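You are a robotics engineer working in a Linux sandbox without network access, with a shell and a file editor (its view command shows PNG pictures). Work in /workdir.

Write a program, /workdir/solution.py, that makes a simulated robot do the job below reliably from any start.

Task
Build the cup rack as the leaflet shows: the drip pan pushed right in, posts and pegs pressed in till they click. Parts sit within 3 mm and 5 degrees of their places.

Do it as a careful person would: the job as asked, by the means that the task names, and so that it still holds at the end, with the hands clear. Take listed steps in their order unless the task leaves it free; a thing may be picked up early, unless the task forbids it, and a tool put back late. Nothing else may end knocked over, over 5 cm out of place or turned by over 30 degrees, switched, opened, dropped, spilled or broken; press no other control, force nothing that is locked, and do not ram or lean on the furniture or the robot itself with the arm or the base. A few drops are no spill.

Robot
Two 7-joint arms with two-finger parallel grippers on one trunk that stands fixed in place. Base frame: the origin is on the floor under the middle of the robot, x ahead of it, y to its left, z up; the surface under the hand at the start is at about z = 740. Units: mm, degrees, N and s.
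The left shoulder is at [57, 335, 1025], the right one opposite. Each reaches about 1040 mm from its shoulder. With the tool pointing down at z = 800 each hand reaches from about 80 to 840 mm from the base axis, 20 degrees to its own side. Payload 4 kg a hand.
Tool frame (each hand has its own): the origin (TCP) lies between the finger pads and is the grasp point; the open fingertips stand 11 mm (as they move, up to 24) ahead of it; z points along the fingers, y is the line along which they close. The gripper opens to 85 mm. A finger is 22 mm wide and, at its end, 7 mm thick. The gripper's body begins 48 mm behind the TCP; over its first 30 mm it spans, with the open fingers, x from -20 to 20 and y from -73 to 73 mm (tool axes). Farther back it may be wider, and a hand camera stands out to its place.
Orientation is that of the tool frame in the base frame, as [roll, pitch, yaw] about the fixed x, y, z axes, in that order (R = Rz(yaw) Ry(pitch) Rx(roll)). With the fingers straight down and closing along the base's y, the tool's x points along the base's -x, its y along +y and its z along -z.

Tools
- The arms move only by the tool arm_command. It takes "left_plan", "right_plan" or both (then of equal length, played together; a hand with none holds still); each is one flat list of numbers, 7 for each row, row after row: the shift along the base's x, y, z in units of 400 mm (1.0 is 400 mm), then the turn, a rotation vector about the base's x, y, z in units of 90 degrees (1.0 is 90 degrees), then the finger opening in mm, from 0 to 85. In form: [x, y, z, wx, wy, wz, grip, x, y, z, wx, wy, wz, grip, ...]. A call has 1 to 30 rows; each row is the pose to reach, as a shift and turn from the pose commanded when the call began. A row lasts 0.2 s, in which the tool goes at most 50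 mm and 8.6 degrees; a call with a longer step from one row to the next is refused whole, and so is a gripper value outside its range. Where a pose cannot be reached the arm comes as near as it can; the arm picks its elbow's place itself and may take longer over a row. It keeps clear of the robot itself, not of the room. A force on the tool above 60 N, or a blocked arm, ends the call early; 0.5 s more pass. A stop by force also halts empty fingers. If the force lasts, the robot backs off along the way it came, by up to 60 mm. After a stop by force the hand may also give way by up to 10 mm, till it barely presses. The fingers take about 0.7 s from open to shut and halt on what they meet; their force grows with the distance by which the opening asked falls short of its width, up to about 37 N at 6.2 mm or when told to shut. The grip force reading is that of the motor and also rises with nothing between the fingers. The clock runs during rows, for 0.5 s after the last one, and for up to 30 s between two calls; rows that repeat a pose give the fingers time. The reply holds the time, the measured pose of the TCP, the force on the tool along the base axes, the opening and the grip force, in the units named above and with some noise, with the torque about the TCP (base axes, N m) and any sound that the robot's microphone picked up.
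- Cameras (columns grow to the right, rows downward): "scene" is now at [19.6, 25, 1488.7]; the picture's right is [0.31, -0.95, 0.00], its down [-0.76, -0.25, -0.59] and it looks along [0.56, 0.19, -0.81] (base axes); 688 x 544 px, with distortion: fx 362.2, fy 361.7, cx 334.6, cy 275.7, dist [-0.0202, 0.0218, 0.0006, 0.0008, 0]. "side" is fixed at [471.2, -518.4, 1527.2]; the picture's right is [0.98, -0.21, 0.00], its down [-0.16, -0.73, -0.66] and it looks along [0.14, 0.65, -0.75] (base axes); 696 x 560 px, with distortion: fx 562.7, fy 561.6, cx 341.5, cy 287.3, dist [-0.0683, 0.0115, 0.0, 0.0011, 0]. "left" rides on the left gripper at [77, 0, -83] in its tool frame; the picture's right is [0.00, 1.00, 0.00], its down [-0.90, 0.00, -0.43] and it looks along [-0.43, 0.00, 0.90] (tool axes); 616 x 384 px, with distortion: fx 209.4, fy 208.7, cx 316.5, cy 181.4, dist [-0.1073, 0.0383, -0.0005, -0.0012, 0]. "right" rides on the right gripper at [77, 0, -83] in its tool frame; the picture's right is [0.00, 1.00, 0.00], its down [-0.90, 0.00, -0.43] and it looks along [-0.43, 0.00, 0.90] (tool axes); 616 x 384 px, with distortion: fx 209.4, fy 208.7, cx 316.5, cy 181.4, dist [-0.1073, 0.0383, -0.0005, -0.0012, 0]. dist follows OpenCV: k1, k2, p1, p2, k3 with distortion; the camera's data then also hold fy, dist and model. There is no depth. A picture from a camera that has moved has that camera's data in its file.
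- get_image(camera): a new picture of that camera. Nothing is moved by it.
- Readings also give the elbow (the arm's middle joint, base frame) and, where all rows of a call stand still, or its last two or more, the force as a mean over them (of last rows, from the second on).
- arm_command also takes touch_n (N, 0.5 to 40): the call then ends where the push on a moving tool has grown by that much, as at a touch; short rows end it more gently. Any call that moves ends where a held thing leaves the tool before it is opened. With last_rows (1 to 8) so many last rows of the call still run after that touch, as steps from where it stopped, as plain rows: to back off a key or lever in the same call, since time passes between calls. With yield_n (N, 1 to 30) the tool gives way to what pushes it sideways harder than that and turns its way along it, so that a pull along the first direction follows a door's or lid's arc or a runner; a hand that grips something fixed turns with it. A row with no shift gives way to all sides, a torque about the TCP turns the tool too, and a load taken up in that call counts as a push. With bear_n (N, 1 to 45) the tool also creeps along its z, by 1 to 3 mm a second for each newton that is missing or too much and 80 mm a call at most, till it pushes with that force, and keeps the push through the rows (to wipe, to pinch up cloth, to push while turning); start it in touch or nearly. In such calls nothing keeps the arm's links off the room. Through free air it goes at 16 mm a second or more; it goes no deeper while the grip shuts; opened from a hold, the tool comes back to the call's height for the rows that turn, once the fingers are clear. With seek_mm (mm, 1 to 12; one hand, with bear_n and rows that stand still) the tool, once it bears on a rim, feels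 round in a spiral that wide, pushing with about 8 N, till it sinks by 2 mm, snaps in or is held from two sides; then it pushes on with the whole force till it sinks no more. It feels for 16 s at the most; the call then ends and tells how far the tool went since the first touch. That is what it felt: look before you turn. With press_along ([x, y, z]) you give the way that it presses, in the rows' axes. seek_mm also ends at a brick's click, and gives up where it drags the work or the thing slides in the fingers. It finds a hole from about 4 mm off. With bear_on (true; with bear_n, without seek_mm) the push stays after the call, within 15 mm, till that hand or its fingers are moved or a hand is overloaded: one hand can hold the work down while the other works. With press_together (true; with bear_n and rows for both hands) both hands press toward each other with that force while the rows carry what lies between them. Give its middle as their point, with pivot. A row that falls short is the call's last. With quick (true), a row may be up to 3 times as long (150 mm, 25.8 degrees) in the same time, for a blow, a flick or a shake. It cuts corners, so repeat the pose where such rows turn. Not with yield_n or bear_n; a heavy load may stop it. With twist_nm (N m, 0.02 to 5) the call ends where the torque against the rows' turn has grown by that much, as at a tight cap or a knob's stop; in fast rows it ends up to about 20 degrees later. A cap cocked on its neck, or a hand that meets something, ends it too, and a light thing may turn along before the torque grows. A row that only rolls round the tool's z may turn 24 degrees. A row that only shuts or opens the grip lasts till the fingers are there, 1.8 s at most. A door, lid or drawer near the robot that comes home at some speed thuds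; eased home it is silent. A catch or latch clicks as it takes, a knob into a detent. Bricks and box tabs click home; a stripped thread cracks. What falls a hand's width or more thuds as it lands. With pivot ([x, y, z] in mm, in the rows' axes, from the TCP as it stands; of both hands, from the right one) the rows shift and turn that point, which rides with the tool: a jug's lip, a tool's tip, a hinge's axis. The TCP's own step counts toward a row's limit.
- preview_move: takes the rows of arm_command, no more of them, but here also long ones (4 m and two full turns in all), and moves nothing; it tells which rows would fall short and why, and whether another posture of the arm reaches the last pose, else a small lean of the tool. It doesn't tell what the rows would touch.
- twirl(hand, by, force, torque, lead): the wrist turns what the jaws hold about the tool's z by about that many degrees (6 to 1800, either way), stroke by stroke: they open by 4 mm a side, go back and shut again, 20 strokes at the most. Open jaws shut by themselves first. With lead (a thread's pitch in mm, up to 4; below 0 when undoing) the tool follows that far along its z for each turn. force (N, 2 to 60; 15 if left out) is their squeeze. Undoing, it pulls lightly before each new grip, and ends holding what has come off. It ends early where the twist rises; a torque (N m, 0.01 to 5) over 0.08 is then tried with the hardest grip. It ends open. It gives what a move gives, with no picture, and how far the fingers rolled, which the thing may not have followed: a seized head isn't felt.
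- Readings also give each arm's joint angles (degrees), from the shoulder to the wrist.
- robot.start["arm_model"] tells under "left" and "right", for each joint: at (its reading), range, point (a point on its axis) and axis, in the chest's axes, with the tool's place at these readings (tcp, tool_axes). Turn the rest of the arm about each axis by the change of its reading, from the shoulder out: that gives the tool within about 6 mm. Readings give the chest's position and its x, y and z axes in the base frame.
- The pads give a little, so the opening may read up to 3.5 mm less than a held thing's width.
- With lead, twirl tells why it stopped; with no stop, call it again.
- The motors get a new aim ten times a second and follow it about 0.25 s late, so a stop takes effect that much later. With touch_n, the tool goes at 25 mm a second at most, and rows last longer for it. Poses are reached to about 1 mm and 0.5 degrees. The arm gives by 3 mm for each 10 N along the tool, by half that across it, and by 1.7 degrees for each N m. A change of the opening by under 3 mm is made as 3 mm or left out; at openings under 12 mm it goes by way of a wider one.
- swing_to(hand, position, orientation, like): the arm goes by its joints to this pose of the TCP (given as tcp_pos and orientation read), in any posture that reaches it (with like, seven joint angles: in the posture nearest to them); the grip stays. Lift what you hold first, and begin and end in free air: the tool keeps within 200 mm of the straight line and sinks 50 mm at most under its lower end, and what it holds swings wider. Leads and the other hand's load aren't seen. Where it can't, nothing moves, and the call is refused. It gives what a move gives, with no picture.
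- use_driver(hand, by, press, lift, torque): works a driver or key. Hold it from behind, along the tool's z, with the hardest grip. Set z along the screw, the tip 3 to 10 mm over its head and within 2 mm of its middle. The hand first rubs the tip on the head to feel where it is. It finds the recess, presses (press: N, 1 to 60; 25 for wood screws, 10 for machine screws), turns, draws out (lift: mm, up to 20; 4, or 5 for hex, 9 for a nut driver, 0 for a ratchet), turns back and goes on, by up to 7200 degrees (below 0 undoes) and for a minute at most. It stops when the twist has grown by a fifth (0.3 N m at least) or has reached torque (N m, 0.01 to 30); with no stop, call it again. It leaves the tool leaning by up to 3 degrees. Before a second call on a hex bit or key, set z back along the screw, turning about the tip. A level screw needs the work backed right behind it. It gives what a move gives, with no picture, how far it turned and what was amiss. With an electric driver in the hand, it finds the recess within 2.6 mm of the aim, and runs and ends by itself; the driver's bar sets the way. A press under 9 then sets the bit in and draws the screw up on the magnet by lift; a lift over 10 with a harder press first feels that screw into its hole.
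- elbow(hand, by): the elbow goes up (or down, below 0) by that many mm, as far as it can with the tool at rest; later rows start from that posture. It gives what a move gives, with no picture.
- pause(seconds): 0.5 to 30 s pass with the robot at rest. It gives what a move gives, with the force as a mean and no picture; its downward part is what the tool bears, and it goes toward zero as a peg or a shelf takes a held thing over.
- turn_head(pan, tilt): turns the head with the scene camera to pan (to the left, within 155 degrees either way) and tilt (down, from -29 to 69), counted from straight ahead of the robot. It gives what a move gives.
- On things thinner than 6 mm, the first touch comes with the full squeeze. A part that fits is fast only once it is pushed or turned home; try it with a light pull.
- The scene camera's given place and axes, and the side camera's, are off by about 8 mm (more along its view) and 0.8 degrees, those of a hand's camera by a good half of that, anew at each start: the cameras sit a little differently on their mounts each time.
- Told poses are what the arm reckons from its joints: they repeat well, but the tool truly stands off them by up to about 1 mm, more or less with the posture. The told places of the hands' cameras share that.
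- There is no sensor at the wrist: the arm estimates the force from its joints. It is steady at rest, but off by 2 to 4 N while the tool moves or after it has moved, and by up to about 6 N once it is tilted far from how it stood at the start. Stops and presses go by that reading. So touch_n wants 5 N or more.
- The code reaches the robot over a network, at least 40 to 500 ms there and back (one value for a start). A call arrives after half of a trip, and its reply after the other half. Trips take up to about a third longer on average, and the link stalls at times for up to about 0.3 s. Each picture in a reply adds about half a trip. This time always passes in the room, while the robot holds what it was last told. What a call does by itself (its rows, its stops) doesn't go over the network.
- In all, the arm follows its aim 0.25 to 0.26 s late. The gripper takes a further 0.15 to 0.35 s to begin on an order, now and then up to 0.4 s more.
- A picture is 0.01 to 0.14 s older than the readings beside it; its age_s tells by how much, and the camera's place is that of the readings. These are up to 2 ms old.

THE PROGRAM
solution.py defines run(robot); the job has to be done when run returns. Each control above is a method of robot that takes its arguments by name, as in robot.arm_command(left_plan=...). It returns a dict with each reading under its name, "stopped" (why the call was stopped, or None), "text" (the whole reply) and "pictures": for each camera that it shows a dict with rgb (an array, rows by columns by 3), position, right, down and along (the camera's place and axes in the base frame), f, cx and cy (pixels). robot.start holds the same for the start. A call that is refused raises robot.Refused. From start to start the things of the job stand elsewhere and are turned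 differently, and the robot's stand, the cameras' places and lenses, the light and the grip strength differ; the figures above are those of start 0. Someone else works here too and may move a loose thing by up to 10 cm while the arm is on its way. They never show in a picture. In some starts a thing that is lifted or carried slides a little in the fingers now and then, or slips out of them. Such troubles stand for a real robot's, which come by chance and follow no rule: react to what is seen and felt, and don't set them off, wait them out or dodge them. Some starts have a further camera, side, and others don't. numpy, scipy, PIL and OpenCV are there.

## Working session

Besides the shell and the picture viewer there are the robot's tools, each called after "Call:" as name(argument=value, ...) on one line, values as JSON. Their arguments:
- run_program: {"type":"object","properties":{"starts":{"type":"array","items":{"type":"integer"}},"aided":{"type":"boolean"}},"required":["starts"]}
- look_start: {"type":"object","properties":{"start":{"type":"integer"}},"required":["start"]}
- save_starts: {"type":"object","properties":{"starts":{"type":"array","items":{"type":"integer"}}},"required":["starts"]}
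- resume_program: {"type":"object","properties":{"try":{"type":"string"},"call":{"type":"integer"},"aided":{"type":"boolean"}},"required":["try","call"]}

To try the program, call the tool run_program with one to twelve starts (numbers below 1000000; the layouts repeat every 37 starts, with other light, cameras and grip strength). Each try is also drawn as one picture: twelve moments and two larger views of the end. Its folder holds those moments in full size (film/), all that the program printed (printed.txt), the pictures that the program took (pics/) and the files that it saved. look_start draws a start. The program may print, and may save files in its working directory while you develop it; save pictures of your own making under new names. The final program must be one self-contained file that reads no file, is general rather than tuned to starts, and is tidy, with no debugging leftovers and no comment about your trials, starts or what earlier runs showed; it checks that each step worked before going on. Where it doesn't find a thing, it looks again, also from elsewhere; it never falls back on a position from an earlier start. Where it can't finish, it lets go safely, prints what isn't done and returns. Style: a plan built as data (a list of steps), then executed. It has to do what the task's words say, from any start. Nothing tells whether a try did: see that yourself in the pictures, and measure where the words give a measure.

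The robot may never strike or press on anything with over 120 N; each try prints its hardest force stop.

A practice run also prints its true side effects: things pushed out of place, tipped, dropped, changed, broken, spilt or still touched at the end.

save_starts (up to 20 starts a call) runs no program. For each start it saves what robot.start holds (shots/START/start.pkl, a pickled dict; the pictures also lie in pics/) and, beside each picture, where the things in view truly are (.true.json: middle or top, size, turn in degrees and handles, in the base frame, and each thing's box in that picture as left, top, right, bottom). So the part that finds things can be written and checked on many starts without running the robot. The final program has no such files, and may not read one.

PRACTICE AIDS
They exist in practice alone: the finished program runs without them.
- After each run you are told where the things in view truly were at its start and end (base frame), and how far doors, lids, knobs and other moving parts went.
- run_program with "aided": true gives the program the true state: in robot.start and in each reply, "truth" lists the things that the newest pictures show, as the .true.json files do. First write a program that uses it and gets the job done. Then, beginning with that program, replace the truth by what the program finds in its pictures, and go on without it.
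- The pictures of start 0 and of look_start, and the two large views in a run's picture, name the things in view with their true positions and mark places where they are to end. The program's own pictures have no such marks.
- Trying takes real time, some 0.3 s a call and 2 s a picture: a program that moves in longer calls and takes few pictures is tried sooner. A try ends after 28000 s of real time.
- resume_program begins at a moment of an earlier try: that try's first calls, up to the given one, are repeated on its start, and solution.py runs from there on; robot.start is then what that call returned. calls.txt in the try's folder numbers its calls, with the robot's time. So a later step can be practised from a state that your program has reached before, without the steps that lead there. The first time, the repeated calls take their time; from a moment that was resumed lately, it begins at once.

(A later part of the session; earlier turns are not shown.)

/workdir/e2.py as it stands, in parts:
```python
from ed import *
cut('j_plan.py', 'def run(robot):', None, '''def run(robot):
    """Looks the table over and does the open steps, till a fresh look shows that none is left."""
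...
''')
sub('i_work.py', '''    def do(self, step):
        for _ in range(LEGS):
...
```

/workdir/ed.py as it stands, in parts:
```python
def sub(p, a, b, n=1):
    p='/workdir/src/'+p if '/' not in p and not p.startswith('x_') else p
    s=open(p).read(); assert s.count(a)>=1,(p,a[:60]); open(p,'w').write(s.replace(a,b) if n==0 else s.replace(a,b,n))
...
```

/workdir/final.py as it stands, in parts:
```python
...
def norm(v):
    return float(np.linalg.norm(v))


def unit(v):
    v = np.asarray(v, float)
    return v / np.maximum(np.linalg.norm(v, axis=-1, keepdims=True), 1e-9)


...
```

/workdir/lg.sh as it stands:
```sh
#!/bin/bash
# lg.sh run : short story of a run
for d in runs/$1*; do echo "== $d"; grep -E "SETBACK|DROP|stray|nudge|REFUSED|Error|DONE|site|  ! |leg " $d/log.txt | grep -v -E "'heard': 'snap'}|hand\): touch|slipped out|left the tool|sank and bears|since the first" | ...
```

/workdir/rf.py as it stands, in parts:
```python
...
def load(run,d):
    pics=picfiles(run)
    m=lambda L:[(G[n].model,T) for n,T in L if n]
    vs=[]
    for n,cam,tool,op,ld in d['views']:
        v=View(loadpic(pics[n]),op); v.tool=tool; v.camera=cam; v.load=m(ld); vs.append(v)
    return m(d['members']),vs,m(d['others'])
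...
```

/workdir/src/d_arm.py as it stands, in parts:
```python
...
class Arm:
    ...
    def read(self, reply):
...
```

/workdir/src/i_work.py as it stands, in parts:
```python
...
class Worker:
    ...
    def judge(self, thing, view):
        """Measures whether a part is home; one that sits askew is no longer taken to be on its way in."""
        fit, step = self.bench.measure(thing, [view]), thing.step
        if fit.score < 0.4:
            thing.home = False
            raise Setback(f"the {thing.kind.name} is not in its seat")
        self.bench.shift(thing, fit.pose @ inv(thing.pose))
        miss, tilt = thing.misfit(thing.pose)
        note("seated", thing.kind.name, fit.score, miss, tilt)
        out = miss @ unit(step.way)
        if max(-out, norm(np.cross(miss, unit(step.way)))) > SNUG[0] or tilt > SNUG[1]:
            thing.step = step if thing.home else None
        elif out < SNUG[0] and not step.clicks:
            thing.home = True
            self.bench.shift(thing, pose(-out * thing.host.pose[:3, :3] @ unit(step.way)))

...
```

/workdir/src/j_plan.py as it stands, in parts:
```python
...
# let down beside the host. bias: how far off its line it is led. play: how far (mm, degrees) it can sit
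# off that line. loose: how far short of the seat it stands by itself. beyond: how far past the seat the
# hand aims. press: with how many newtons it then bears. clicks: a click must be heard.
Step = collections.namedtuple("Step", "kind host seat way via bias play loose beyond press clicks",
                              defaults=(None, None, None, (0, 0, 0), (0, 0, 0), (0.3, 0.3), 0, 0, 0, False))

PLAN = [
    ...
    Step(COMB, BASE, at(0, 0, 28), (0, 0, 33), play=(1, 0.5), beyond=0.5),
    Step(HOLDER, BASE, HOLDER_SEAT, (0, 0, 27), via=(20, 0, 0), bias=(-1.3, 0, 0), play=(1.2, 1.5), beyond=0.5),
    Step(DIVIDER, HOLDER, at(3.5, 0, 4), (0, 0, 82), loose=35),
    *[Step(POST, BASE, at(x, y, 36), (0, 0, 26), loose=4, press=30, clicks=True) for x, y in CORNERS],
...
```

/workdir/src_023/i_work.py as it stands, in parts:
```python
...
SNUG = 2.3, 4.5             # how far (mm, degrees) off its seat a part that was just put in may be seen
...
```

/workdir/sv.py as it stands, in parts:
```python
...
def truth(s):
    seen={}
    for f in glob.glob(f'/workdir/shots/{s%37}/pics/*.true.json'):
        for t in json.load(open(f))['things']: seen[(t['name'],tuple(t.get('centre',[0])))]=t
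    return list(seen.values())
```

Call:
run_program(starts=[74,75,76,77,78,79,80,81,82,83], aided=true)

```text
start 74: the program ran to its end; ended at 705 s after 378 calls; force stops 0; side effects: none; picture: runs/029_start74/film.png
truly, at the start (base frame, mm): cup rack base middle [553.0, 250.0, 768.0], turned -135.0 degrees; drip pan middle [724.0, -65.0, 755.0], turned -90.0 degrees; saucer comb middle [807.0, 556.0, 763.0], turned 22.0 degrees; chopstick holder middle [775.0, -207.0, 780.0], turned 83.0 degrees; divider middle [488.0, 34.0, 789.0], turned -97.0 degrees; upper tier middle [572.0, 607.0, 752.0], turned 85.0 degrees; carrying bar middle [718.0, 361.0, 757.0], turned 178.0 degrees; carrying bar middle [746.0, 188.0, 757.0], turned 5.0 degrees; rack post middle [599.0, -38.0, 816.0], turned 93.0 degrees; rack post middle [602.0, -98.0, 816.0], turned 93.0 degrees; rack post middle [605.0, -158.0, 816.0], turned 93.0 degrees; rack post middle [609.0, -218.0, 816.0], turned 93.0 degrees; cup peg middle [479.0, -68.0, 748.0], turned 54.0 degrees; cup peg middle [451.0, -114.0, 748.0], turned 139.0 degrees; cup peg middle [473.0, -195.0, 748.0], turned -166.0 degrees; slotted block middle [488.0, 34.0, 752.0], turned -97.0 degrees
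truly, at the end (base frame, mm): cup rack base middle [403.0, 119.0, 768.0], turned -140.0 degrees; drip pan middle [394.0, 132.0, 759.0], turned -140.0 degrees; saucer comb middle [403.0, 120.0, 791.0], turned -140.0 degrees; chopstick holder middle [311.0, 43.0, 785.0], turned -140.0 degrees; divider middle [308.0, 41.0, 794.0], turned 40.0 degrees; upper tier middle [404.0, 120.0, 893.0], turned -140.0 degrees; carrying bar middle [320.0, 51.0, 922.0], turned 40.0 degrees; carrying bar middle [486.0, 189.0, 922.0], turned 40.0 degrees; rack post middle [523.0, 144.0, 848.0], turned 40.0 degrees; rack post middle [358.0, 6.0, 848.0], turned 40.0 degrees; rack post middle [449.0, 233.0, 848.0], turned 40.0 degrees; rack post middle [283.0, 95.0, 848.0], turned 39.0 degrees; cup peg middle [450.0, 159.0, 919.0], turned -152.0 degrees; cup peg middle [404.0, 120.0, 919.0], turned -133.0 degrees; cup peg middle [358.0, 82.0, 919.0], turned -151.0 degrees; sealing ring middle [544.0, -445.0, 754.0], turned 90.0 degrees
The rack is built.

start 75: the program ran to its end; ended at 1358 s after 572 calls; force stops 0; side effects: none; picture: runs/029_start75/film.png
truly, at the start (base frame, mm): cup rack base middle [600.0, 213.0, 768.0], turned -85.0 degrees; drip pan middle [724.0, -115.0, 755.0], turned -90.0 degrees; saucer comb middle [780.0, 559.0, 763.0], turned 161.0 degrees; chopstick holder middle [878.0, -246.0, 780.0], turned -50.0 degrees; divider middle [411.0, 115.0, 789.0], turned -100.0 degrees; upper tier middle [400.0, 452.0, 752.0], turned 168.0 degrees; carrying bar middle [722.0, 327.0, 757.0], turned 180.0 degrees; carrying bar middle [731.0, 58.0, 757.0], turned 176.0 degrees; rack post middle [607.0, -55.0, 816.0], turned 88.0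 degrees; rack post middle [605.0, -115.0, 816.0], turned 88.0 degrees; rack post middle [604.0, -175.0, 816.0], turned 88.0 degrees; rack post middle [602.0, -235.0, 816.0], turned 88.0 degrees; cup peg middle [473.0, -27.0, 748.0], turned 175.0 degrees; cup peg middle [504.0, -144.0, 748.0], turned 154.0 degrees; cup peg middle [455.0, -233.0, 748.0], turned -95.0 degrees; post block middle [582.0, -145.0, 752.0], turned -92.0 degrees
truly, at the end (base frame, mm): cup rack base middle [385.0, -84.0, 768.0], turned -140.0 degrees; drip pan middle [374.0, -73.0, 759.0], turned -140.0 degrees; saucer comb middle [384.0, -85.0, 791.0], turned -140.0 degrees; chopstick holder middle [293.0, -161.0, 785.0], turned -140.0 degrees; divider middle [290.0, -163.0, 794.0], turned 40.0 degrees; upper tier middle [385.0, -85.0, 893.0], turned -140.0 degrees; carrying bar middle [301.0, -153.0, 922.0], turned 40.0 degrees; carrying bar middle [468.0, -16.0, 922.0], turned -140.0 degrees; rack post middle [339.0, -198.0, 848.0], turned 53.0 degrees; rack post middle [265.0, -108.0, 848.0], turned -170.0 degrees; rack post middle [505.0, -60.0, 848.0], turned 40.0 degrees; rack post middle [431.0, 29.0, 848.0], turned 40.0 degrees; cup peg middle [338.0, -123.0, 919.0], turned -145.0 degrees; cup peg middle [385.0, -85.0, 919.0], turned -152.0 degrees; cup peg middle [431.0, -46.0, 919.0], turned 6.0 degrees; sealing ring middle [544.0, -495.0, 754.0], turned 90.0 degrees
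Setback: the peg has slipped out of the fingers
Setback: the peg is not in the fingers as it should be
The rack is built.

start 76: the program ran to its end; ended at 919 s after 452 calls; force stops 0; side effects: none; picture: runs/029_start76/film.png
truly, at the start (base frame, mm): cup rack base middle [611.0, 203.0, 768.0], turned -92.0 degrees; drip pan middle [740.0, -113.0, 755.0], turned -92.0 degrees; saucer comb middle [677.0, 448.0, 763.0], turned 96.0 degrees; chopstick holder middle [789.0, -265.0, 780.0], turned -92.0 degrees; divider middle [398.0, 135.0, 789.0], turned -101.0 degrees; upper tier middle [473.0, 494.0, 752.0], turned 93.0 degrees; carrying bar middle [423.0, 267.0, 757.0], turned 128.0 degrees; carrying bar middle [745.0, 95.0, 757.0], turned 164.0 degrees; rack post middle [610.0, -65.0, 816.0], turned 90.0 degrees; rack post middle [610.0, -125.0, 816.0], turned 90.0 degrees; rack post middle [610.0, -185.0, 816.0], turned 90.0 degrees; rack post middle [610.0, -245.0, 816.0], turned 90.0 degrees; cup peg middle [471.0, -72.0, 748.0], turned 170.0 degrees; cup peg middle [564.0, -155.0, 782.0], turned 90.0 degrees; cup peg middle [494.0, -214.0, 748.0], turned 0.0 degrees; slotted block middle [398.0, 135.0, 752.0], turned -101.0 degrees
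truly, at the end (base frame, mm): cup rack base middle [402.0, -60.0, 768.0], turned -130.0 degrees; drip pan middle [390.0, -51.0, 759.0], turned -130.0 degrees; saucer comb middle [403.0, -61.0, 791.0], turned 50.0 degrees; chopstick holder middle [325.0, -151.0, 785.0], turned -130.0 degrees; divider middle [322.0, -155.0, 794.0], turned 49.0 degrees; upper tier middle [403.0, -60.0, 893.0], turned -130.0 degrees; carrying bar middle [332.0, -142.0, 922.0], turned -130.0 degrees; carrying bar middle [473.0, 22.0, 922.0], turned 50.0 degrees; rack post middle [376.0, -180.0, 848.0], turned 49.0 degrees; rack post middle [428.0, 60.0, 848.0], turned 49.0 degrees; rack post middle [516.0, -15.0, 848.0], turned 49.0 degrees; rack post middle [288.0, -105.0, 848.0], turned 49.0 degrees; cup peg middle [442.0, -14.0, 919.0], turned -120.0 degrees; cup peg middle [364.0, -106.0, 919.0], turned 43.0 degrees; cup peg middle [403.0, -60.0, 919.0], turned -128.0 degrees; sealing ring middle [544.0, -495.0, 754.0], turned 90.0 degrees
Setback: the base is not where it was
The rack is built.

start 77: the program ran to its end; ended at 887 s after 396 calls; force stops 0; side effects: none; picture: runs/029_start77/film.png
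truly, at the start (base frame, mm): cup rack base middle [617.0, 81.0, 768.0], turned -90.0 degrees; drip pan middle [724.0, -215.0, 755.0], turned -90.0 degrees; saucer comb middle [804.0, 427.0, 763.0], turned -119.0 degrees; chopstick holder middle [712.0, -361.0, 780.0], turned -68.0 degrees; divider middle [481.0, -43.0, 789.0], turned -51.0 degrees; upper tier middle [536.0, 460.0, 752.0], turned 73.0 degrees; carrying bar middle [410.0, 121.0, 757.0], turned -130.0 degrees; carrying bar middle [749.0, 45.0, 757.0], turned -11.0 degrees; rack post middle [597.0, -159.0, 816.0], turned 95.0 degrees; rack post middle [602.0, -218.0, 816.0], turned 95.0 degrees; rack post middle [607.0, -278.0, 816.0], turned 95.0 degrees; rack post middle [613.0, -338.0, 816.0], turned 95.0 degrees; cup peg middle [519.0, -223.0, 748.0], turned -170.0 degrees; cup peg middle [559.0, -252.0, 782.0], turned 95.0 degrees; cup peg middle [473.0, -289.0, 748.0], turned 102.0 degrees; post block middle [583.0, -250.0, 752.0], turned -85.0 degrees
truly, at the end (base frame, mm): cup rack base middle [424.0, 80.0, 768.0], turned -130.0 degrees; drip pan middle [411.0, 88.0, 759.0], turned -130.0 degrees; saucer comb middle [424.0, 79.0, 791.0], turned 50.0 degrees; chopstick holder middle [348.0, -13.0, 785.0], turned -130.0 degrees; divider middle [345.0, -17.0, 794.0], turned 50.0 degrees; upper tier middle [423.0, 79.0, 893.0], turned -130.0 degrees; carrying bar middle [354.0, -3.0, 922.0], turned -130.0 degrees; carrying bar middle [492.0, 162.0, 922.0], turned -130.0 degrees; rack post middle [399.0, -41.0, 848.0], turned 50.0 degrees; rack post middle [448.0, 200.0, 848.0], turned 50.0 degrees; rack post middle [310.0, 34.0, 848.0], turned 50.0 degrees; rack post middle [537.0,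 125.0, 848.0], turned 110.0 degrees; cup peg middle [461.0, 125.0, 919.0], turned -123.0 degrees; cup peg middle [384.0, 33.0, 919.0], turned -47.0 degrees; cup peg middle [423.0, 79.0, 919.0], turned -141.0 degrees; sealing ring middle [544.0, -595.0, 754.0], turned 90.0 degrees
The rack is built.

start 78: the program ran to its end; ended at 832 s after 442 calls; force stops 0; side effects: none; picture: runs/029_start78/film.png
truly, at the start (base frame, mm): cup rack base middle [699.0, 129.0, 768.0], turned -92.0 degrees; drip pan middle [782.0, -171.0, 755.0], turned -89.0 degrees; saucer comb middle [867.0, 525.0, 763.0], turned -119.0 degrees; chopstick holder middle [841.0, -312.0, 780.0], turned -83.0 degrees; divider middle [575.0, 40.0, 789.0], turned -93.0 degrees; upper tier middle [643.0, 445.0, 752.0], turned 91.0 degrees; carrying bar middle [485.0, 311.0, 757.0], turned -34.0 degrees; carrying bar middle [521.0, 143.0, 757.0], turned -114.0 degrees; rack post middle [641.0, -100.0, 816.0], turned 90.0 degrees; rack post middle [641.0, -160.0, 816.0], turned 90.0 degrees; rack post middle [641.0, -220.0, 816.0], turned 90.0 degrees; rack post middle [641.0, -280.0, 816.0], turned 90.0 degrees; cup peg middle [505.0, -153.0, 748.0], turned 118.0 degrees; cup peg middle [555.0, -266.0, 748.0], turned -157.0 degrees; cup peg middle [539.0, -331.0, 748.0], turned -67.0 degrees; slotted block middle [575.0, 40.0, 752.0], turned -93.0 degrees
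truly, at the end (base frame, mm): cup rack base middle [464.0, -80.0, 768.0], turned -130.0 degrees; drip pan middle [453.0, -70.0, 759.0], turned -130.0 degrees; saucer comb middle [465.0, -81.0, 791.0], turned 50.0 degrees; chopstick holder middle [388.0, -172.0, 785.0], turned -130.0 degrees; divider middle [385.0, -174.0, 794.0], turned -130.0 degrees; upper tier middle [465.0, -80.0, 893.0], turned -130.0 degrees; carrying bar middle [535.0, 1.0, 922.0], turned 50.0 degrees; carrying bar middle [395.0, -162.0, 922.0], turned 50.0 degrees; rack post middle [438.0, -200.0, 848.0], turned 49.0 degrees; rack post middle [350.0, -125.0, 848.0], turned 50.0 degrees; rack post middle [490.0, 39.0, 848.0], turned 49.0 degrees; rack post middle [579.0, -36.0, 848.0], turned 50.0 degrees; cup peg middle [465.0, -80.0, 919.0], turned 103.0 degrees; cup peg middle [504.0, -35.0, 919.0], turned -119.0 degrees; cup peg middle [426.0, -126.0, 919.0], turned -109.0 degrees; sealing ring middle [594.0, -545.0, 754.0], turned 90.0 degrees
The rack is built.

start 79: the program ran to its end; ended at 860 s after 445 calls; force stops 0; side effects: none; picture: runs/029_start79/film.png
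truly, at the start (base frame, mm): cup rack base middle [513.0, 169.0, 768.0], turned 4.0 degrees; drip pan middle [724.0, -165.0, 755.0], turned -90.0 degrees; saucer comb middle [877.0, 392.0, 763.0], turned 176.0 degrees; chopstick holder middle [756.0, -312.0, 780.0], turned -85.0 degrees; divider middle [573.0, 3.0, 789.0], turned -78.0 degrees; upper tier middle [509.0, 520.0, 752.0], turned 117.0 degrees; carrying bar middle [733.0, 96.0, 757.0], turned 23.0 degrees; carrying bar middle [691.0, -30.0, 757.0], turned 105.0 degrees; rack post middle [591.0, -100.0, 816.0], turned 90.0 degrees; rack post middle [591.0, -160.0, 816.0], turned 90.0 degrees; rack post middle [591.0, -220.0, 816.0], turned 90.0 degrees; rack post middle [591.0, -280.0, 816.0], turned 90.0 degrees; cup peg middle [503.0, -138.0, 748.0], turned 172.0 degrees; cup peg middle [458.0, -203.0, 748.0], turned -147.0 degrees; cup peg middle [452.0, -259.0, 748.0], turned -162.0 degrees; post block middle [569.0, -190.0, 752.0], turned -90.0 degrees
truly, at the end (base frame, mm): cup rack base middle [442.0, 58.0, 768.0], turned -130.0 degrees; drip pan middle [430.0, 68.0, 759.0], turned -130.0 degrees; saucer comb middle [442.0, 58.0, 791.0], turned -130.0 degrees; chopstick holder middle [365.0, -33.0, 785.0], turned -130.0 degrees; divider middle [363.0, -36.0, 794.0], turned -131.0 degrees; upper tier middle [443.0, 58.0, 893.0], turned -130.0 degrees; carrying bar middle [513.0, 141.0, 922.0], turned 50.0 degrees; carrying bar middle [373.0, -23.0, 922.0], turned -130.0 degrees; rack post middle [328.0, 14.0, 848.0], turned 50.0 degrees; rack post middle [468.0, 178.0, 848.0], turned 49.0 degrees; rack post middle [417.0, -61.0, 848.0], turned 50.0 degrees; rack post middle [556.0,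 103.0, 848.0], turned 110.0 degrees; cup peg middle [482.0, 104.0, 919.0], turned -122.0 degrees; cup peg middle [443.0, 58.0, 919.0], turned -149.0 degrees; cup peg middle [404.0, 13.0, 919.0], turned -119.0 degrees; sealing ring middle [544.0, -545.0, 754.0], turned 90.0 degrees
The rack is built.

start 80: the program ran to its end; ended at 941 s after 471 calls; force stops 0; side effects: none; picture: runs/029_start80/film.png
truly, at the start (base frame, mm): cup rack base middle [480.0, 190.0, 768.0], turned 153.0 degrees; drip pan middle [712.0, -130.0, 755.0], turned -93.0 degrees; saucer comb middle [856.0, 511.0, 763.0], turned -179.0 degrees; chopstick holder middle [891.0, -203.0, 780.0], turned -75.0 degrees; divider middle [543.0, 14.0, 789.0], turned -61.0 degrees; upper tier middle [538.0, 436.0, 752.0], turned -165.0 degrees; carrying bar middle [686.0, 202.0, 757.0], turned -179.0 degrees; carrying bar middle [755.0, 81.0, 757.0], turned 170.0 degrees; rack post middle [589.0, -85.0, 816.0], turned 89.0 degrees; rack post middle [588.0, -145.0, 816.0], turned 89.0 degrees; rack post middle [586.0, -205.0, 816.0], turned 89.0 degrees; rack post middle [585.0, -265.0, 816.0], turned 89.0 degrees; cup peg middle [516.0, -83.0, 748.0], turned 13.0 degrees; cup peg middle [450.0, -102.0, 748.0], turned -143.0 degrees; cup peg middle [459.0, -154.0, 748.0], turned 56.0 degrees; post block middle [565.0, -174.0, 752.0], turned -91.0 degrees
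truly, at the end (base frame, mm): cup rack base middle [425.0, 99.0, 768.0], turned -150.0 degrees; drip pan middle [419.0, 112.0, 759.0], turned -150.0 degrees; saucer comb middle [425.0, 98.0, 791.0], turned 30.0 degrees; chopstick holder middle [323.0, 38.0, 785.0], turned -150.0 degrees; divider middle [320.0, 36.0, 794.0], turned -150.0 degrees; upper tier middle [426.0, 98.0, 893.0], turned 30.0 degrees; carrying bar middle [332.0, 44.0, 922.0], turned 30.0 degrees; carrying bar middle [519.0, 153.0, 922.0], turned -150.0 degrees; rack post middle [548.0, 102.0, 848.0], turned 31.0 degrees; rack post middle [361.0, -6.0, 848.0], turned 30.0 degrees; rack post middle [303.0, 95.0, 848.0], turned 30.0 degrees; rack post middle [490.0, 203.0, 848.0], turned 150.0 degrees; cup peg middle [478.0, 128.0, 919.0], turned -140.0 degrees; cup peg middle [426.0, 98.0, 919.0], turned -161.0 degrees; cup peg middle [374.0, 68.0, 919.0], turned -158.0 degrees; sealing ring middle [544.0, -495.0, 754.0], turned 90.0 degrees
Setback: the base is not where it was
The rack is built.

start 81: the program ran to its end; ended at 750 s after 405 calls; force stops 0; side effects: none; picture: runs/029_start81/film.png
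truly, at the start (base frame, mm): cup rack base middle [619.0, 195.0, 768.0], turned -90.0 degrees; drip pan middle [740.0, -109.0, 755.0], turned -99.0 degrees; saucer comb middle [658.0, 446.0, 763.0], turned -87.0 degrees; chopstick holder middle [763.0, -262.0, 780.0], turned -102.0 degrees; divider middle [426.0, 74.0, 789.0], turned -95.0 degrees; upper tier middle [489.0, 470.0, 752.0], turned 90.0 degrees; carrying bar middle [758.0, 294.0, 757.0], turned -174.0 degrees; carrying bar middle [753.0, 75.0, 757.0], turned 16.0 degrees; rack post middle [616.0, -54.0, 816.0], turned 86.0 degrees; rack post middle [612.0, -114.0, 816.0], turned 86.0 degrees; rack post middle [608.0, -174.0, 816.0], turned 86.0 degrees; rack post middle [605.0, -234.0, 816.0], turned 86.0 degrees; cup peg middle [366.0, 31.0, 748.0], turned -129.0 degrees; cup peg middle [444.0, -174.0, 748.0], turned -138.0 degrees; cup peg middle [478.0, -244.0, 748.0], turned -82.0 degrees; slotted block middle [426.0, 74.0, 752.0], turned -95.0 degrees
truly, at the end (base frame, mm): cup rack base middle [402.0, 264.0, 768.0], turned -40.0 degrees; drip pan middle [392.0, 252.0, 759.0], turned -40.0 degrees; saucer comb middle [402.0, 264.0, 791.0], turned 139.0 degrees; chopstick holder middle [494.0, 188.0, 785.0], turned -40.0 degrees; divider middle [498.0, 185.0, 794.0], turned -40.0 degrees; upper tier middle [402.0, 264.0, 893.0], turned -40.0 degrees; carrying bar middle [320.0, 334.0, 922.0], turned 140.0 degrees; carrying bar middle [484.0, 194.0, 922.0], turned -40.0 degrees; rack post middle [357.0, 378.0, 848.0], turned -40.0 degrees; rack post middle [446.0, 150.0, 848.0], turned 139.0 degrees; rack post middle [522.0, 238.0, 848.0], turned -10.0 degrees; rack post middle [282.0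, 290.0, 848.0], turned 140.0 degrees; cup peg middle [402.0, 264.0, 919.0], turned -46.0 degrees; cup peg middle [448.0, 225.0, 919.0], turned -32.0 degrees; cup peg middle [357.0, 303.0, 919.0], turned -48.0 degrees; sealing ring middle [544.0, -495.0, 754.0], turned 90.0 degrees
The rack is built.

start 82: the program ran to its end; ended at 880 s after 485 calls; force stops 0; side effects: none; picture: runs/029_start82/film.png
truly, at the start (base frame, mm): cup rack base middle [528.0, 260.0, 768.0], turned -3.0 degrees; drip pan middle [774.0, -65.0, 755.0], turned -90.0 degrees; saucer comb middle [853.0, 580.0, 763.0], turned -179.0 degrees; chopstick holder middle [743.0, -212.0, 780.0], turned -104.0 degrees; divider middle [653.0, 118.0, 789.0], turned -54.0 degrees; upper tier middle [602.0, 504.0, 752.0], turned 71.0 degrees; carrying bar middle [748.0, 355.0, 757.0], turned -6.0 degrees; carrying bar middle [786.0, 115.0, 757.0], turned -17.0 degrees; rack post middle [641.0, 0.0, 816.0], turned 90.0 degrees; rack post middle [641.0, -60.0, 816.0], turned 90.0 degrees; rack post middle [641.0, -120.0, 816.0], turned 90.0 degrees; rack post middle [641.0, -180.0, 816.0], turned 90.0 degrees; cup peg middle [526.0, 39.0, 748.0], turned 35.0 degrees; cup peg middle [537.0, -72.0, 748.0], turned -155.0 degrees; cup peg middle [540.0, -199.0, 748.0], turned -85.0 degrees; post block middle [619.0, -90.0, 752.0], turned -90.0 degrees
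truly, at the end (base frame, mm): cup rack base middle [462.0, 99.0, 768.0], turned -141.0 degrees; drip pan middle [452.0, 111.0, 759.0], turned -141.0 degrees; saucer comb middle [463.0, 100.0, 791.0], turned -140.0 degrees; chopstick holder middle [370.0, 23.0, 785.0], turned -141.0 degrees; divider middle [366.0, 20.0, 794.0], turned -141.0 degrees; upper tier middle [463.0, 99.0, 893.0], turned -141.0 degrees; carrying bar middle [379.0, 31.0, 922.0], turned 39.0 degrees; carrying bar middle [546.0, 167.0, 922.0], turned -141.0 degrees; rack post middle [583.0, 123.0, 848.0], turned 40.0 degrees; rack post middle [415.0, -14.0, 848.0], turned 39.0 degrees; rack post middle [342.0, 76.0, 848.0], turned 39.0 degrees; rack post middle [509.0, 213.0, 848.0], turned 151.0 degrees; cup peg middle [416.0, 61.0, 919.0], turned -136.0 degrees; cup peg middle [463.0, 99.0, 919.0], turned -130.0 degrees; cup peg middle [509.0, 137.0, 919.0], turned -130.0 degrees; sealing ring middle [594.0, -445.0, 754.0], turned 90.0 degrees
Setback: the saucer comb has slipped out of the fingers
Setback: the chopstick holder is not where it was
The rack is built.

start 83: the program ran to its end; ended at 860 s after 460 calls; force stops 0; side effects: none; picture: runs/029_start83/film.png
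truly, at the start (base frame, mm): cup rack base middle [594.0, 253.0, 768.0], turned -2.0 degrees; drip pan middle [724.0, -65.0, 755.0], turned -90.0 degrees; saucer comb middle [838.0, 529.0, 763.0], turned -103.0 degrees; chopstick holder middle [813.0, -198.0, 780.0], turned -94.0 degrees; divider middle [453.0, 128.0, 789.0], turned -117.0 degrees; upper tier middle [522.0, 518.0, 752.0], turned -72.0 degrees; carrying bar middle [763.0, 332.0, 757.0], turned 179.0 degrees; carrying bar middle [744.0, 155.0, 757.0], turned -179.0 degrees; rack post middle [607.0, 1.0, 816.0], turned 91.0 degrees; rack post middle [608.0, -59.0, 816.0], turned 91.0 degrees; rack post middle [610.0, -119.0, 816.0], turned 91.0 degrees; rack post middle [611.0, -179.0, 816.0], turned 91.0 degrees; cup peg middle [506.0, -57.0, 748.0], turned 153.0 degrees; cup peg middle [467.0, -127.0, 748.0], turned 172.0 degrees; cup peg middle [555.0, -217.0, 748.0], turned -138.0 degrees; slotted block middle [453.0, 128.0, 752.0], turned -117.0 degrees
truly, at the end (base frame, mm): cup rack base middle [361.0, -18.0, 768.0], turned 0.0 degrees; drip pan middle [362.0, -33.0, 759.0], turned 0.0 degrees; saucer comb middle [362.0, -19.0, 791.0], turned 0.0 degrees; chopstick holder middle [481.0, -18.0, 785.0], turned 0.0 degrees; divider middle [486.0, -18.0, 794.0], turned 0.0 degrees; upper tier middle [362.0, -19.0, 893.0], turned 180.0 degrees; carrying bar middle [254.0, -18.0, 922.0], turned 0.0 degrees; carrying bar middle [470.0, -18.0, 922.0], turned 180.0 degrees; rack post middle [469.0, 40.0, 848.0], turned -180.0 degrees; rack post middle [469.0, -76.0, 848.0], turned 180.0 degrees; rack post middle [253.0, 40.0, 848.0], turned -180.0 degrees; rack post middle [253.0, -76.0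, 848.0], turned -180.0 degrees; cup peg middle [362.0, -19.0, 919.0], turned -34.0 degrees; cup peg middle [422.0, -19.0, 919.0], turned -10.0 degrees; cup peg middle [302.0, -19.0, 919.0], turned -11.0 degrees; sealing ring middle [544.0, -445.0, 754.0], turned 90.0 degrees
The rack is built.
```

```bash
cd /workdir && ls runs/029_start83 | head -20; ls runs/029_start83/film | head -30 | tr '\n' ' '; echo; tail -3 runs/029_start83/calls.txt | cut -c1-200; ./lg.sh 029 100 | awk '/^==/{n=0} n++<12'; for d in runs/029*; do grep -h "seated" $d/log.txt; done | awk '{print}' | sed -E 's/^#[0-9]+ [0-9]+s seated //' | python3 -c "
import sys,re,collections,numpy as np
D=collections.defaultdict(list)
for l in sys.stdin:
    m=re.match(r'(.*?) ([\d.]+) \[(.*)\] ([\d.]+)',l); D[m[1]].append([float(m[2]),*map(float,m[3].split()),float(m[4])])
for k,v in D.items():
    v=np.array(v); print(k,len(v),'score min',v[:,0].min(),'mean',v[:,1:].mean(0).round(1),'max',np.abs(v[:,1:]).max(0))"
```

```text
bench21.pkl
bench456.pkl
calls.txt
film
film.png
fits.pkl
log.txt
pics
printed.txt
solution.py
truth.pkl
00_0s.png 01_51s.png 02_89s.png 03_117s.png 04_158s.png 05_197s.png 06_282s.png 07_349s.png 08_431s.png 09_557s.png 10_769s.png 11_860s.png 
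458 853.3 s arm_command
459 859.0 s arm_command
460 860.1 s arm_command
== runs/029_start74

  #22 site 16 [400 120] -140 | base .drip .sauc .chop .divi .post .post .post .post .uppe ..peg ..peg ..peg .carr .carr 
== runs/029_start75

  #23 site 78 [380 -80] -140 | base ..drip .sauc ..chop .divi .post .post .post .post .uppe ..
  #285 DROP peg [538 202 760] [515 188 749] | ...peg .
  #378 X peg is not in the fingers as it should be | ..peg ...peg .carr .carr 
== runs/029_start76

  #23 site 39 [400 -60] -130 | 
  #42 X base is not where it was | 
  #66 site 17 [400 -60] -130 | base ..drip .sauc .chop .divi .post .post .post .post .uppe .peg ...peg ...peg .carr .carr 
== runs/029_start77

  #23 site 32 [420 80] -130 | base ..drip .sauc .chop .divi .post .post .post .post .uppe .peg ..peg ...peg .carr .carr 
== runs/029_start78

  #23 site 33 [460 -80] -130 | base .drip .sauc .chop .divi .post .post .post .post .uppe ..peg ...peg ...peg .carr .carr 
== runs/029_start79

  #23 site 10 [440 60] -130 | base ..drip ....sauc .chop .divi .post .post .post .post .uppe ..peg ..peg ..peg .carr .carr 
== runs/029_start80

  #22 site 13 [420 100] -150 | 
  #28 X base is not where it was | 
  #50 site 13 [420 100] -150 | base ..drip ..sauc .chop .divi .post .post .post .post .uppe ..peg ...peg ...peg .carr .carr 
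== runs/029_start81

  #23 site 72 [400 260] -40 | base ..drip .sauc .chop .divi .post .post .post .post .uppe ..peg ..peg ..peg .carr .carr 
== runs/029_start82

  #23 site 40 [460 100] -140 | base ..drip .
  #95 DROP saucer comb [733 482 797] [852 579 740] | .sauc .
  #143 X chopstick holder is not where it was | .chop .divi .post .post .post .post .uppe ..peg ..peg ...peg .carr .carr 
== runs/029_start83

  #21 site 69 [360 -20] 0 | base ..drip .sauc .chop .divi .post .post .post .post .uppe ..peg ...peg ...peg .carr .carr 
drip pan 10 score min 0.65 mean [ 0.1 -0.3  0.   0.4] max [1.1  0.6  0.2  0.86]
saucer comb 12 score min 0.61 mean [0.1 0.4 2.4 0.6] max [ 1.3   3.8  14.3   2.47]
chopstick holder 11 score min 0.77 mean [0.1 0.7 0.2 2.1] max [0.6  2.5  1.2  2.69]
divider 10 score min 0.71 mean [ 0.  -0.1  0.2  0.2] max [0.   0.4  0.3  0.34]
post 40 score min 0.61 mean [ 0.1 -0.   0.   0.2] max [0.7  0.3  0.   0.55]
upper tier 10 score min 0.78 mean [-0.2 -0.   0.1  0.2] max [1.   0.6  0.4  0.36]
peg 30 score min 0.69 mean [0.  0.  0.  0.3] max [0.3 0.5 0.  0.6]
carrying bar 20 score min 0.68 mean [ 0.1  0.1 -0.3  0.2] max [0.6  0.5  1.   0.52]
```

```bash
cd /workdir && cat > chk.py <<'E'
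import pickle,glob,sys,numpy as np,collections
D=collections.defaultdict(list)
for d in sorted(sum([glob.glob(f'runs/{r}*') for r in sys.argv[1:]],[])):
    ent=[]
    with open(d+'/truth.pkl','rb') as f:
        try:
            while 1: ent.append(pickle.load(f))
        except EOFError: pass
    seen={}
    for n,tr in ent[-14:]:
        tr=tr['things'] if isinstance(tr,dict) else tr
        for t in tr:
            if 'centre' in t: seen[(t['name'],tuple(np.round(np.array(t['centre'])/25)))]=t
    b=[t for t in seen.values() if t['name']=='cup rack base'][-1]
    a=np.radians(b['yaw']); R=np.array([[np.cos(a),np.sin(a),0],[-np.sin(a),np.cos(a),0],[0,0,1]])
    for t in seen.values():
        if t['name'] in ('sealing ring','post block','slotted block'): continue
        p=R@(np.array(t['centre'])-b['centre']); 
        if t['name'] in('rack post','carrying bar','cup peg'):
            nom={'rack post':[np.sign(p[0])*108,np.sign(p[1])*58],'carrying bar':[np.sign(p[0])*108,0],'cup peg':[60*round(p[0]/60),0]}[t['name']]; p[:2]-=nom
        D[t['name']].append([*p,t['tilt'],(t['yaw']-b['yaw']+90)%180-90])
print(b)
np.set_printoptions(suppress=True,linewidth=150)
for k,v in D.items():
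    v=np.array(v); print(k,len(v),'mean',v.mean(0).round(1),'min',v.min(0).round(1),'max',v.max(0).round(1))
E
python3 chk.py 026 029
```

```text
{'name': 'cup rack base', 'centre': [361.0, -18.0, 768.0], 'size': [240.0, 140.0, 56.0], 'yaw': 0.0, 'tilt': 0, 'foot_top_z': [740.0, 796.0]}
cup rack base 20 mean [0. 0. 0. 0. 0.] min [0. 0. 0. 0. 0.] max [0. 0. 0. 0. 0.]
drip pan 20 mean [  0.1 -15.4  -9.    0.    0. ] min [ -1.6 -16.3  -9.    0.    0. ] max [  2.2 -14.3  -9.    0.    0. ]
saucer comb 20 mean [ 0.  0. 23.  0.  0.] min [-1.9 -2.  23.   0.  -1. ] max [ 1.4  1.4 23.   0.   1. ]
chopstick holder 20 mean [119.6   0.4  17.    2.    0. ] min [118.5  -1.8  17.    2.    0. ] max [120.5   2.8  17.    2.    0. ]
divider 20 mean [123.9   0.4  26.    2.    0. ] min [122.4  -2.2  26.    2.   -1. ] max [125.1   2.5  26.    2.    1. ]
upper tier 20 mean [ -0.1   0.1 125.    0.    0. ] min [ -1.4  -1.  125.    0.    0. ] max [  1.4   1.4 125.    0.    0. ]
carrying bar 40 mean [ -0.   0. 154.   0.   0.] min [ -1.6  -1.3 154.    0.    0. ] max [  1.5   2.3 154.    0.    1. ]
rack post 80 mean [ 0.   0.  80.   0.  -4.7] min [ -1.1  -1.3  80.    0.  -90. ] max [ 1.2  1.8 80.   0.  60. ]
cup peg 60 mean [ -0.    0.1 151.    0.1   0.3] min [ -1.7  -1.6 151.    0.  -58. ] max [  1.7   1.7 151.    2.   83. ]
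mineral cartridge 18 mean [13.5 88.   7.   0.  14.4] min [-505.  -381.1    7.     0.   -90. ] max [565.3 491.    7.    0.   60. ]
filter housing 16 mean [ 17.  124.   26.    0.   13.1] min [-507.  -473.8   26.     0.   -90. ] max [650.9 580.1  26.    0.   60. ]
carbon cartridge 20 mean [ 22.1 121.4   7.    0.   15.4] min [-658.1 -509.7    7.     0.   -90. ] max [661.8 616.4   7.    0.   60. ]
sediment cartridge 2 mean [-128.2   82.3    7.     0.    25. ] min [-584.2 -378.2    7.     0.    10. ] max [327.9 542.7   7.    0.   40. ]
```

```bash
cd /workdir && cat > chk.py <<'E'
import pickle,glob,sys,numpy as np,collections,re
from scipy.optimize import least_squares
for d in sorted(sum([glob.glob(f'runs/{r}*') for r in sys.argv[1:]],[])):
    ent=[]
    with open(d+'/truth.pkl','rb') as f:
        try:
            while 1: ent.append(pickle.load(f))
        except EOFError: pass
    seen={}
    for n,tr in ent[-14:]:
        tr=tr['things'] if isinstance(tr,dict) else tr
        for t in tr:
            if 'centre' in t: seen[(t['name'],tuple(np.round(np.array(t['centre'])/25)))]=t
    b=[t for t in seen.values() if t['name']=='cup rack base'][-1]
    def loc(x,t):
        a=np.radians(b['yaw']+x[2]); R=np.array([[np.cos(a),np.sin(a)],[-np.sin(a),np.cos(a)]])
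        p=R@(np.array(t['centre'][:2])-b['centre'][:2]-x[:2])
        return p-{'rack post':[np.sign(p[0])*108,np.sign(p[1])*58],'carrying bar':[np.sign(p[0])*108,0],'cup peg':[60*round(p[0]/60),0],'drip pan':[0,-15],'chopstick holder':[119.3,0],'divider':[123,0]}.get(t['name'],[0,0])
    x=least_squares(lambda x:np.concatenate([loc(x,t) for t in seen.values() if t['name'] in('rack post','cup rack base','upper tier','cup peg')]),np.zeros(3)).x
    log=open(d+'/log.txt').read()
    own=re.findall(r'seated chopstick holder [\d.]+ (\[.*?\])',log); leg=re.findall(r'leg chopstick holder [\d.]+ (.*)',log)
    print(d[5:],*[t['name'][:4]+str(loc(x,t).round(1).tolist()) for n in('drip pan','saucer comb','chopstick holder','divider') for t in seen.values() if t['name']==n],own[-1],leg[-1])
E
python3 chk.py 026 029 | sed 's/, /,/g'
```

```text
026_start19 drip[-0.2,-0.6] sauc[0.8,0.4] chop[-0.2,1.3] divi[1.1,1.0] [0.5 1.0 0.3] right [3.5 -41.8 84.3] 0.00 0
026_start20 drip[-0.1,-0.4] sauc[-0.2,0.6] chop[0.5,1.3] divi[0.8,2.3] [-0.2 0.8 -0.6] right [3.5 0.0 77.8] 0.00 0
026_start49 drip[1.3,-0.3] sauc[0.2,0.3] chop[0.1,1.0] divi[0.9,1.3] [0.4 1.1 -0.1] right [3.5 -41.8 84.3] 0.00 0
026_start51 drip[-0.6,-0.7] sauc[-0.7,0.3] chop[0.0,1.0] divi[1.3,1.1] [0.6 0.4 0.6] right [3.5 -41.8 84.3] 0.00 0
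026_start58 drip[-0.1,0.3] sauc[-0.2,-0.7] chop[0.5,0.4] divi[0.8,1.5] [0.0 -0.1 -0.4] right [3.5 0.0 77.8] 0.00 0
026_start61 drip[0.3,0.4] sauc[0.1,-1.4] chop[1.0,1.2] divi[0.4,0.7] [-0.2 0.3 -0.8] right [3.5 0.0 77.8] 0.00 0
026_start62 drip[-0.6,-0.7] sauc[-0.5,-0.1] chop[0.2,-1.2] divi[0.7,-1.6] [0.4 -0.2 -0.2] left [3.5 0.0 77.8] 0.00 0
026_start64 drip[-0.8,-0.9] sauc[-1.5,1.0] chop[0.3,0.5] divi[1.0,0.9] [0.1 -1.5 0.5] right [-1.2 -41.8 86.4] 16.00 0
026_start65 drip[-0.5,-0.4] sauc[-0.5,-1.2] chop[0.3,-1.4] divi[1.6,-1.6] [0.4 -0.7 0.2] right [3.5 0.0 77.8] 0.00 0
026_start67 drip[-0.1,-0.7] sauc[0.2,-0.4] chop[0.6,0.7] divi[0.8,1.4] [-0.0 -0.3 -0.7] right [3.5 0.0 77.8] 0.00 0
029_start74 drip[-0.5,-0.5] sauc[0.3,-0.5] chop[1.0,-0.4] divi[0.8,-0.8] [-0.0 -0.6 -0.2] right [3.5 41.8 84.3] 0.00 0
029_start75 drip[1.1,-0.8] sauc[1.0,-0.1] chop[0.3,0.4] divi[0.2,-0.0] [0.3 0.0 -0.3] left [3.5 0.0 77.8] 2.04 0
029_start76 drip[1.2,-0.3] sauc[0.4,1.1] chop[0.2,-0.1] divi[1.5,0.2] [0.3 0.7 0.6] right [3.5 -41.8 84.3] 0.00 0
029_start77 drip[1.2,0.1] sauc[-0.2,0.8] chop[-0.2,1.4] divi[1.1,1.6] [0.2 0.5 0.8] right [3.5 -41.8 84.3] 0.00 0
029_start78 drip[-0.3,-0.5] sauc[0.2,0.8] chop[0.1,1.4] divi[-0.1,0.4] [0.1 0.6 -0.2] right [3.5 -3.4 80.0] 16.00 0
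029_start79 drip[0.8,-0.8] sauc[0.6,-0.2] chop[0.5,0.1] divi[0.4,0.5] [-0.1 0.1 1.2] right [-1.2 -41.8 86.4] 16.00 0
029_start80 drip[-1.1,-0.2] sauc[0.7,-0.0] chop[-0.2,1.0] divi[-0.3,1.2] [0.6 1.0 0.4] right [3.5 -7.7 80.3] 32.00 0
029_start81 drip[0.2,-0.6] sauc[-0.0,-0.0] chop[0.0,1.9] divi[1.3,2.2] [0.1 1.6 0.1] right [3.5 -41.8 84.3] 0.00 0
029_start82 drip[0.6,-0.7] sauc[-0.9,-0.3] chop[0.5,0.5] divi[1.8,0.3] [0.2 0.7 -0.1] right [3.5 -3.4 80.0] 16.00 0
029_start83 drip[0.6,0.4] sauc[0.6,-0.6] chop[0.3,0.4] divi[1.6,0.4] [-0.3 0.6 -1.0] right [3.5 -3.4 80.0] 16.00 0
```

```bash
cd /workdir && for s in 026_start19 026_start49 029_start77 029_start81 029_start75; do echo == $s; awk '/leg chopstick/{p=1} p{print} /DONE chopstick/{p=0}' runs/$s/log.txt | grep -E "hold |true-est|enter|seated|locate base" | tail -11 | sed -E 's/^#[0-9]+ [0-9]+s +//; s/chopstick holder/H/' | cut -c1-130; done
```

```text
== 026_start19
hold H 0.71 0 0.71 [-0.1 0.1 -0.0] [0.0 0.1 -0.0] 2.90
true-est [0.7 0.2 0.7] tilt 0/0.3 yaw 0.1
hold H 0.77 0 0.77 [0.2 0.2 -0.0] [-0.1 0.0 0.1] 2.90
true-est [-0.4 0.2 0.0] tilt 0/0.2 yaw -0.4
locate base 0.82 [0.6 -0.6 -0.0 -0.0 0.0 -0.0]
hold H 0.78 0 0.78 [0.0 0.0 -0.1] [0.0 0.0 0.0] 2.90
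true-est [-0.1 0.1 0.2] tilt 0/0.3 yaw 0.6
enter 1.47 [0.0 0.0 0.0] [-1.3 2.2 4.5] False
locate base 0.73 [0.4 -0.2 0.0 -0.0 -0.0 -0.0]
seated H 0.80 [0.5 1.0 0.3] 1.80
DONE H true-est [0.3 -0.3 0.0] tilt 2/1.8 yaw -0.4 | host true-est [0.0 0.2 0.0] tilt 0/0.0 yaw -0.5
== 026_start49
true-est [-0.7 0.5 -0.2] tilt 0/0.2 yaw -0.1
hold H 0.49 33 0.69 [-0.4 0.1 5.6] [0.2 -0.4 -0.1] 2.80
true-est [-1.9 0.4 0.1] tilt 0/0.5 yaw 0.2
locate base 0.84 [0.4 1.1 0.0 -0.0 -0.0 0.1]
hold H 0.69 0 0.69 [0.1 -0.0 0.0] [0.0 -0.0 -0.0] 2.80
true-est [-1.4 -0.1 0.1] tilt 0/0.2 yaw -0.7
locate base 0.82 [-0.1 0.3 0.0 -0.0 -0.0 0.0]
enter 1.02 [0.0 0.0 0.0] [0.9 -2.7 2.7] False
locate base 0.84 [-0.6 0.2 -0.0 -0.0 -0.0 -0.1]
seated H 0.81 [0.4 1.1 -0.1] 1.77
DONE H true-est [-1.3 0.4 0.0] tilt 2/1.8 yaw -0.6 | host true-est [-0.6 -0.4 0.0] tilt 0/0.0 yaw -0.5
== 029_start77
true-est [-1.9 1.4 -0.5] tilt 0/0.2 yaw -0.6
hold H 0.55 0 0.55 [0.1 -0.3 -0.0] [0.1 0.0 -0.1] 2.60
true-est [-1.7 -0.1 -0.3] tilt 0/0.3 yaw -0.3
locate base 0.80 [3.4 1.0 0.0 -0.0 0.0 0.1]
hold H 0.58 0 0.58 [0.2 -0.1 0.0] [0.1 -0.1 -0.1] 2.60
true-est [-1.6 0.6 -0.1] tilt 1/0.4 yaw -0.3
locate base 0.78 [0.3 -0.1 0.0 -0.0 0.0 0.0]
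enter 1.60 [0.0 0.0 0.0] [-1.2 -2.3 3.0] False
locate base 0.79 [-0.2 0.1 0.0 -0.0 0.0 -0.0]
seated H 0.78 [0.2 0.5 0.8] 2.16
DONE H true-est [-1.6 -0.9 0.0] tilt 2/2.1 yaw -0.3 | host true-est [-1.9 -0.8 0.0] tilt 0/0.0 yaw -0.1
== 029_start81
true-est [-0.0 0.9 -0.4] tilt 0/0.1 yaw -0.4
hold H 0.36 15 0.71 [-7.9 0.0 14.0] [0.1 0.2 -0.3] 2.80
true-est [-1.3 0.1 0.1] tilt 0/0.5 yaw -0.0
locate base 0.85 [0.1 -0.1 -0.0 -0.0 0.0 0.0]
hold H 0.71 0 0.71 [0.1 -0.2 0.1] [0.1 0.0 -0.0] 2.80
true-est [-1.5 0.6 0.1] tilt 0/0.5 yaw -0.1
locate base 0.85 [-0.1 -0.1 0.0 -0.0 -0.0 0.1]
enter 0.82 [0.0 0.0 0.0] [1.9 -1.5 1.7] False
locate base 0.86 [-0.7 0.5 0.0 -0.0 -0.0 -0.2]
seated H 0.87 [0.1 1.6 0.1] 2.13
DONE H true-est [0.4 -0.4 0.0] tilt 2/2.1 yaw 0.4 | host true-est [-0.4 -0.2 0.0] tilt 0/0.0 yaw 0.2
== 029_start75
true-est [0.8 0.3 0.1] tilt 2/2.0 yaw 0.3
hold H 0.75 0 0.75 [-0.1 0.0 0.2] [-0.0 -0.0 -0.0] 45.90
true-est [1.5 -0.0 0.2] tilt 0/0.1 yaw 0.3
locate base 0.84 [-0.1 0.3 -0.0 -0.0 0.0 0.0]
hold H 0.78 0 0.78 [-0.1 0.0 0.1] [-0.0 -0.0 0.0] 45.90
true-est [1.2 -0.5 -0.2] tilt 0/0.1 yaw 0.3
locate base 0.83 [0.4 0.3 0.0 0.0 -0.0 -0.0]
enter 1.30 [0.0 0.0 0.0] [-1.6 -0.9 3.0] False
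locate base 0.85 [-0.1 -0.2 -0.0 -0.0 0.0 0.0]
seated H 0.87 [0.3 0.0 -0.3] 1.92
DONE H true-est [1.2 -0.7 -0.0] tilt 2/1.9 yaw 0.3 | host true-est [1.4 -0.2 -0.0] tilt 0/0.0 yaw 0.2
```

```bash
cd /workdir && cat > e4.py <<'E'
from ed import *
sub('j_plan.py', '''# off that line. loose: how far short of the seat it stands by itself. beyond: how far past the seat the
# hand aims. press: with how many newtons it then bears. clicks: a click must be heard.
Step = collections.namedtuple("Step", "kind host seat way via bias play loose beyond press clicks",
                              defaults=(None, None, None, (0, 0, 0), (0, 0, 0), (0.3, 0.3), 0, 0, 0, False))
''', '''# off that line. astray: how far off that line it may be seen and still be left. loose: how far short of
# the seat it stands by itself. beyond: how far past the seat the hand aims. press: with how many newtons
# it then bears. clicks: a click must be heard.
Step = collections.namedtuple("Step", "kind host seat way via bias play astray loose beyond press clicks",
                              defaults=(None, None, None, (0, 0, 0), (0, 0, 0), (0.3, 0.3), SNUG[0], 0, 0, 0, False))
''')
sub('j_plan.py', '''via=(20, 0, 0), bias=(-1.3, 0, 0), play=(1.2, 1.5), beyond=0.5),
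''', '''via=(20, 0, 0), bias=(-1.3, 0, 0), play=(1.2, 1.5), astray=1.6,
         beyond=0.5),
''')
sub('i_work.py', '''        if max(-out, norm(np.cross(miss, unit(step.way)))) > SNUG[0] or tilt > SNUG[1]:
''', '''        if -out > SNUG[0] or norm(np.cross(miss, unit(step.way))) > step.astray or tilt > SNUG[1]:
''')
E
python3 e4.py && python3 fin.py && ./mk.sh x_dev.py
```

```text
never read: []
2372 lines
2493 solution.py
```

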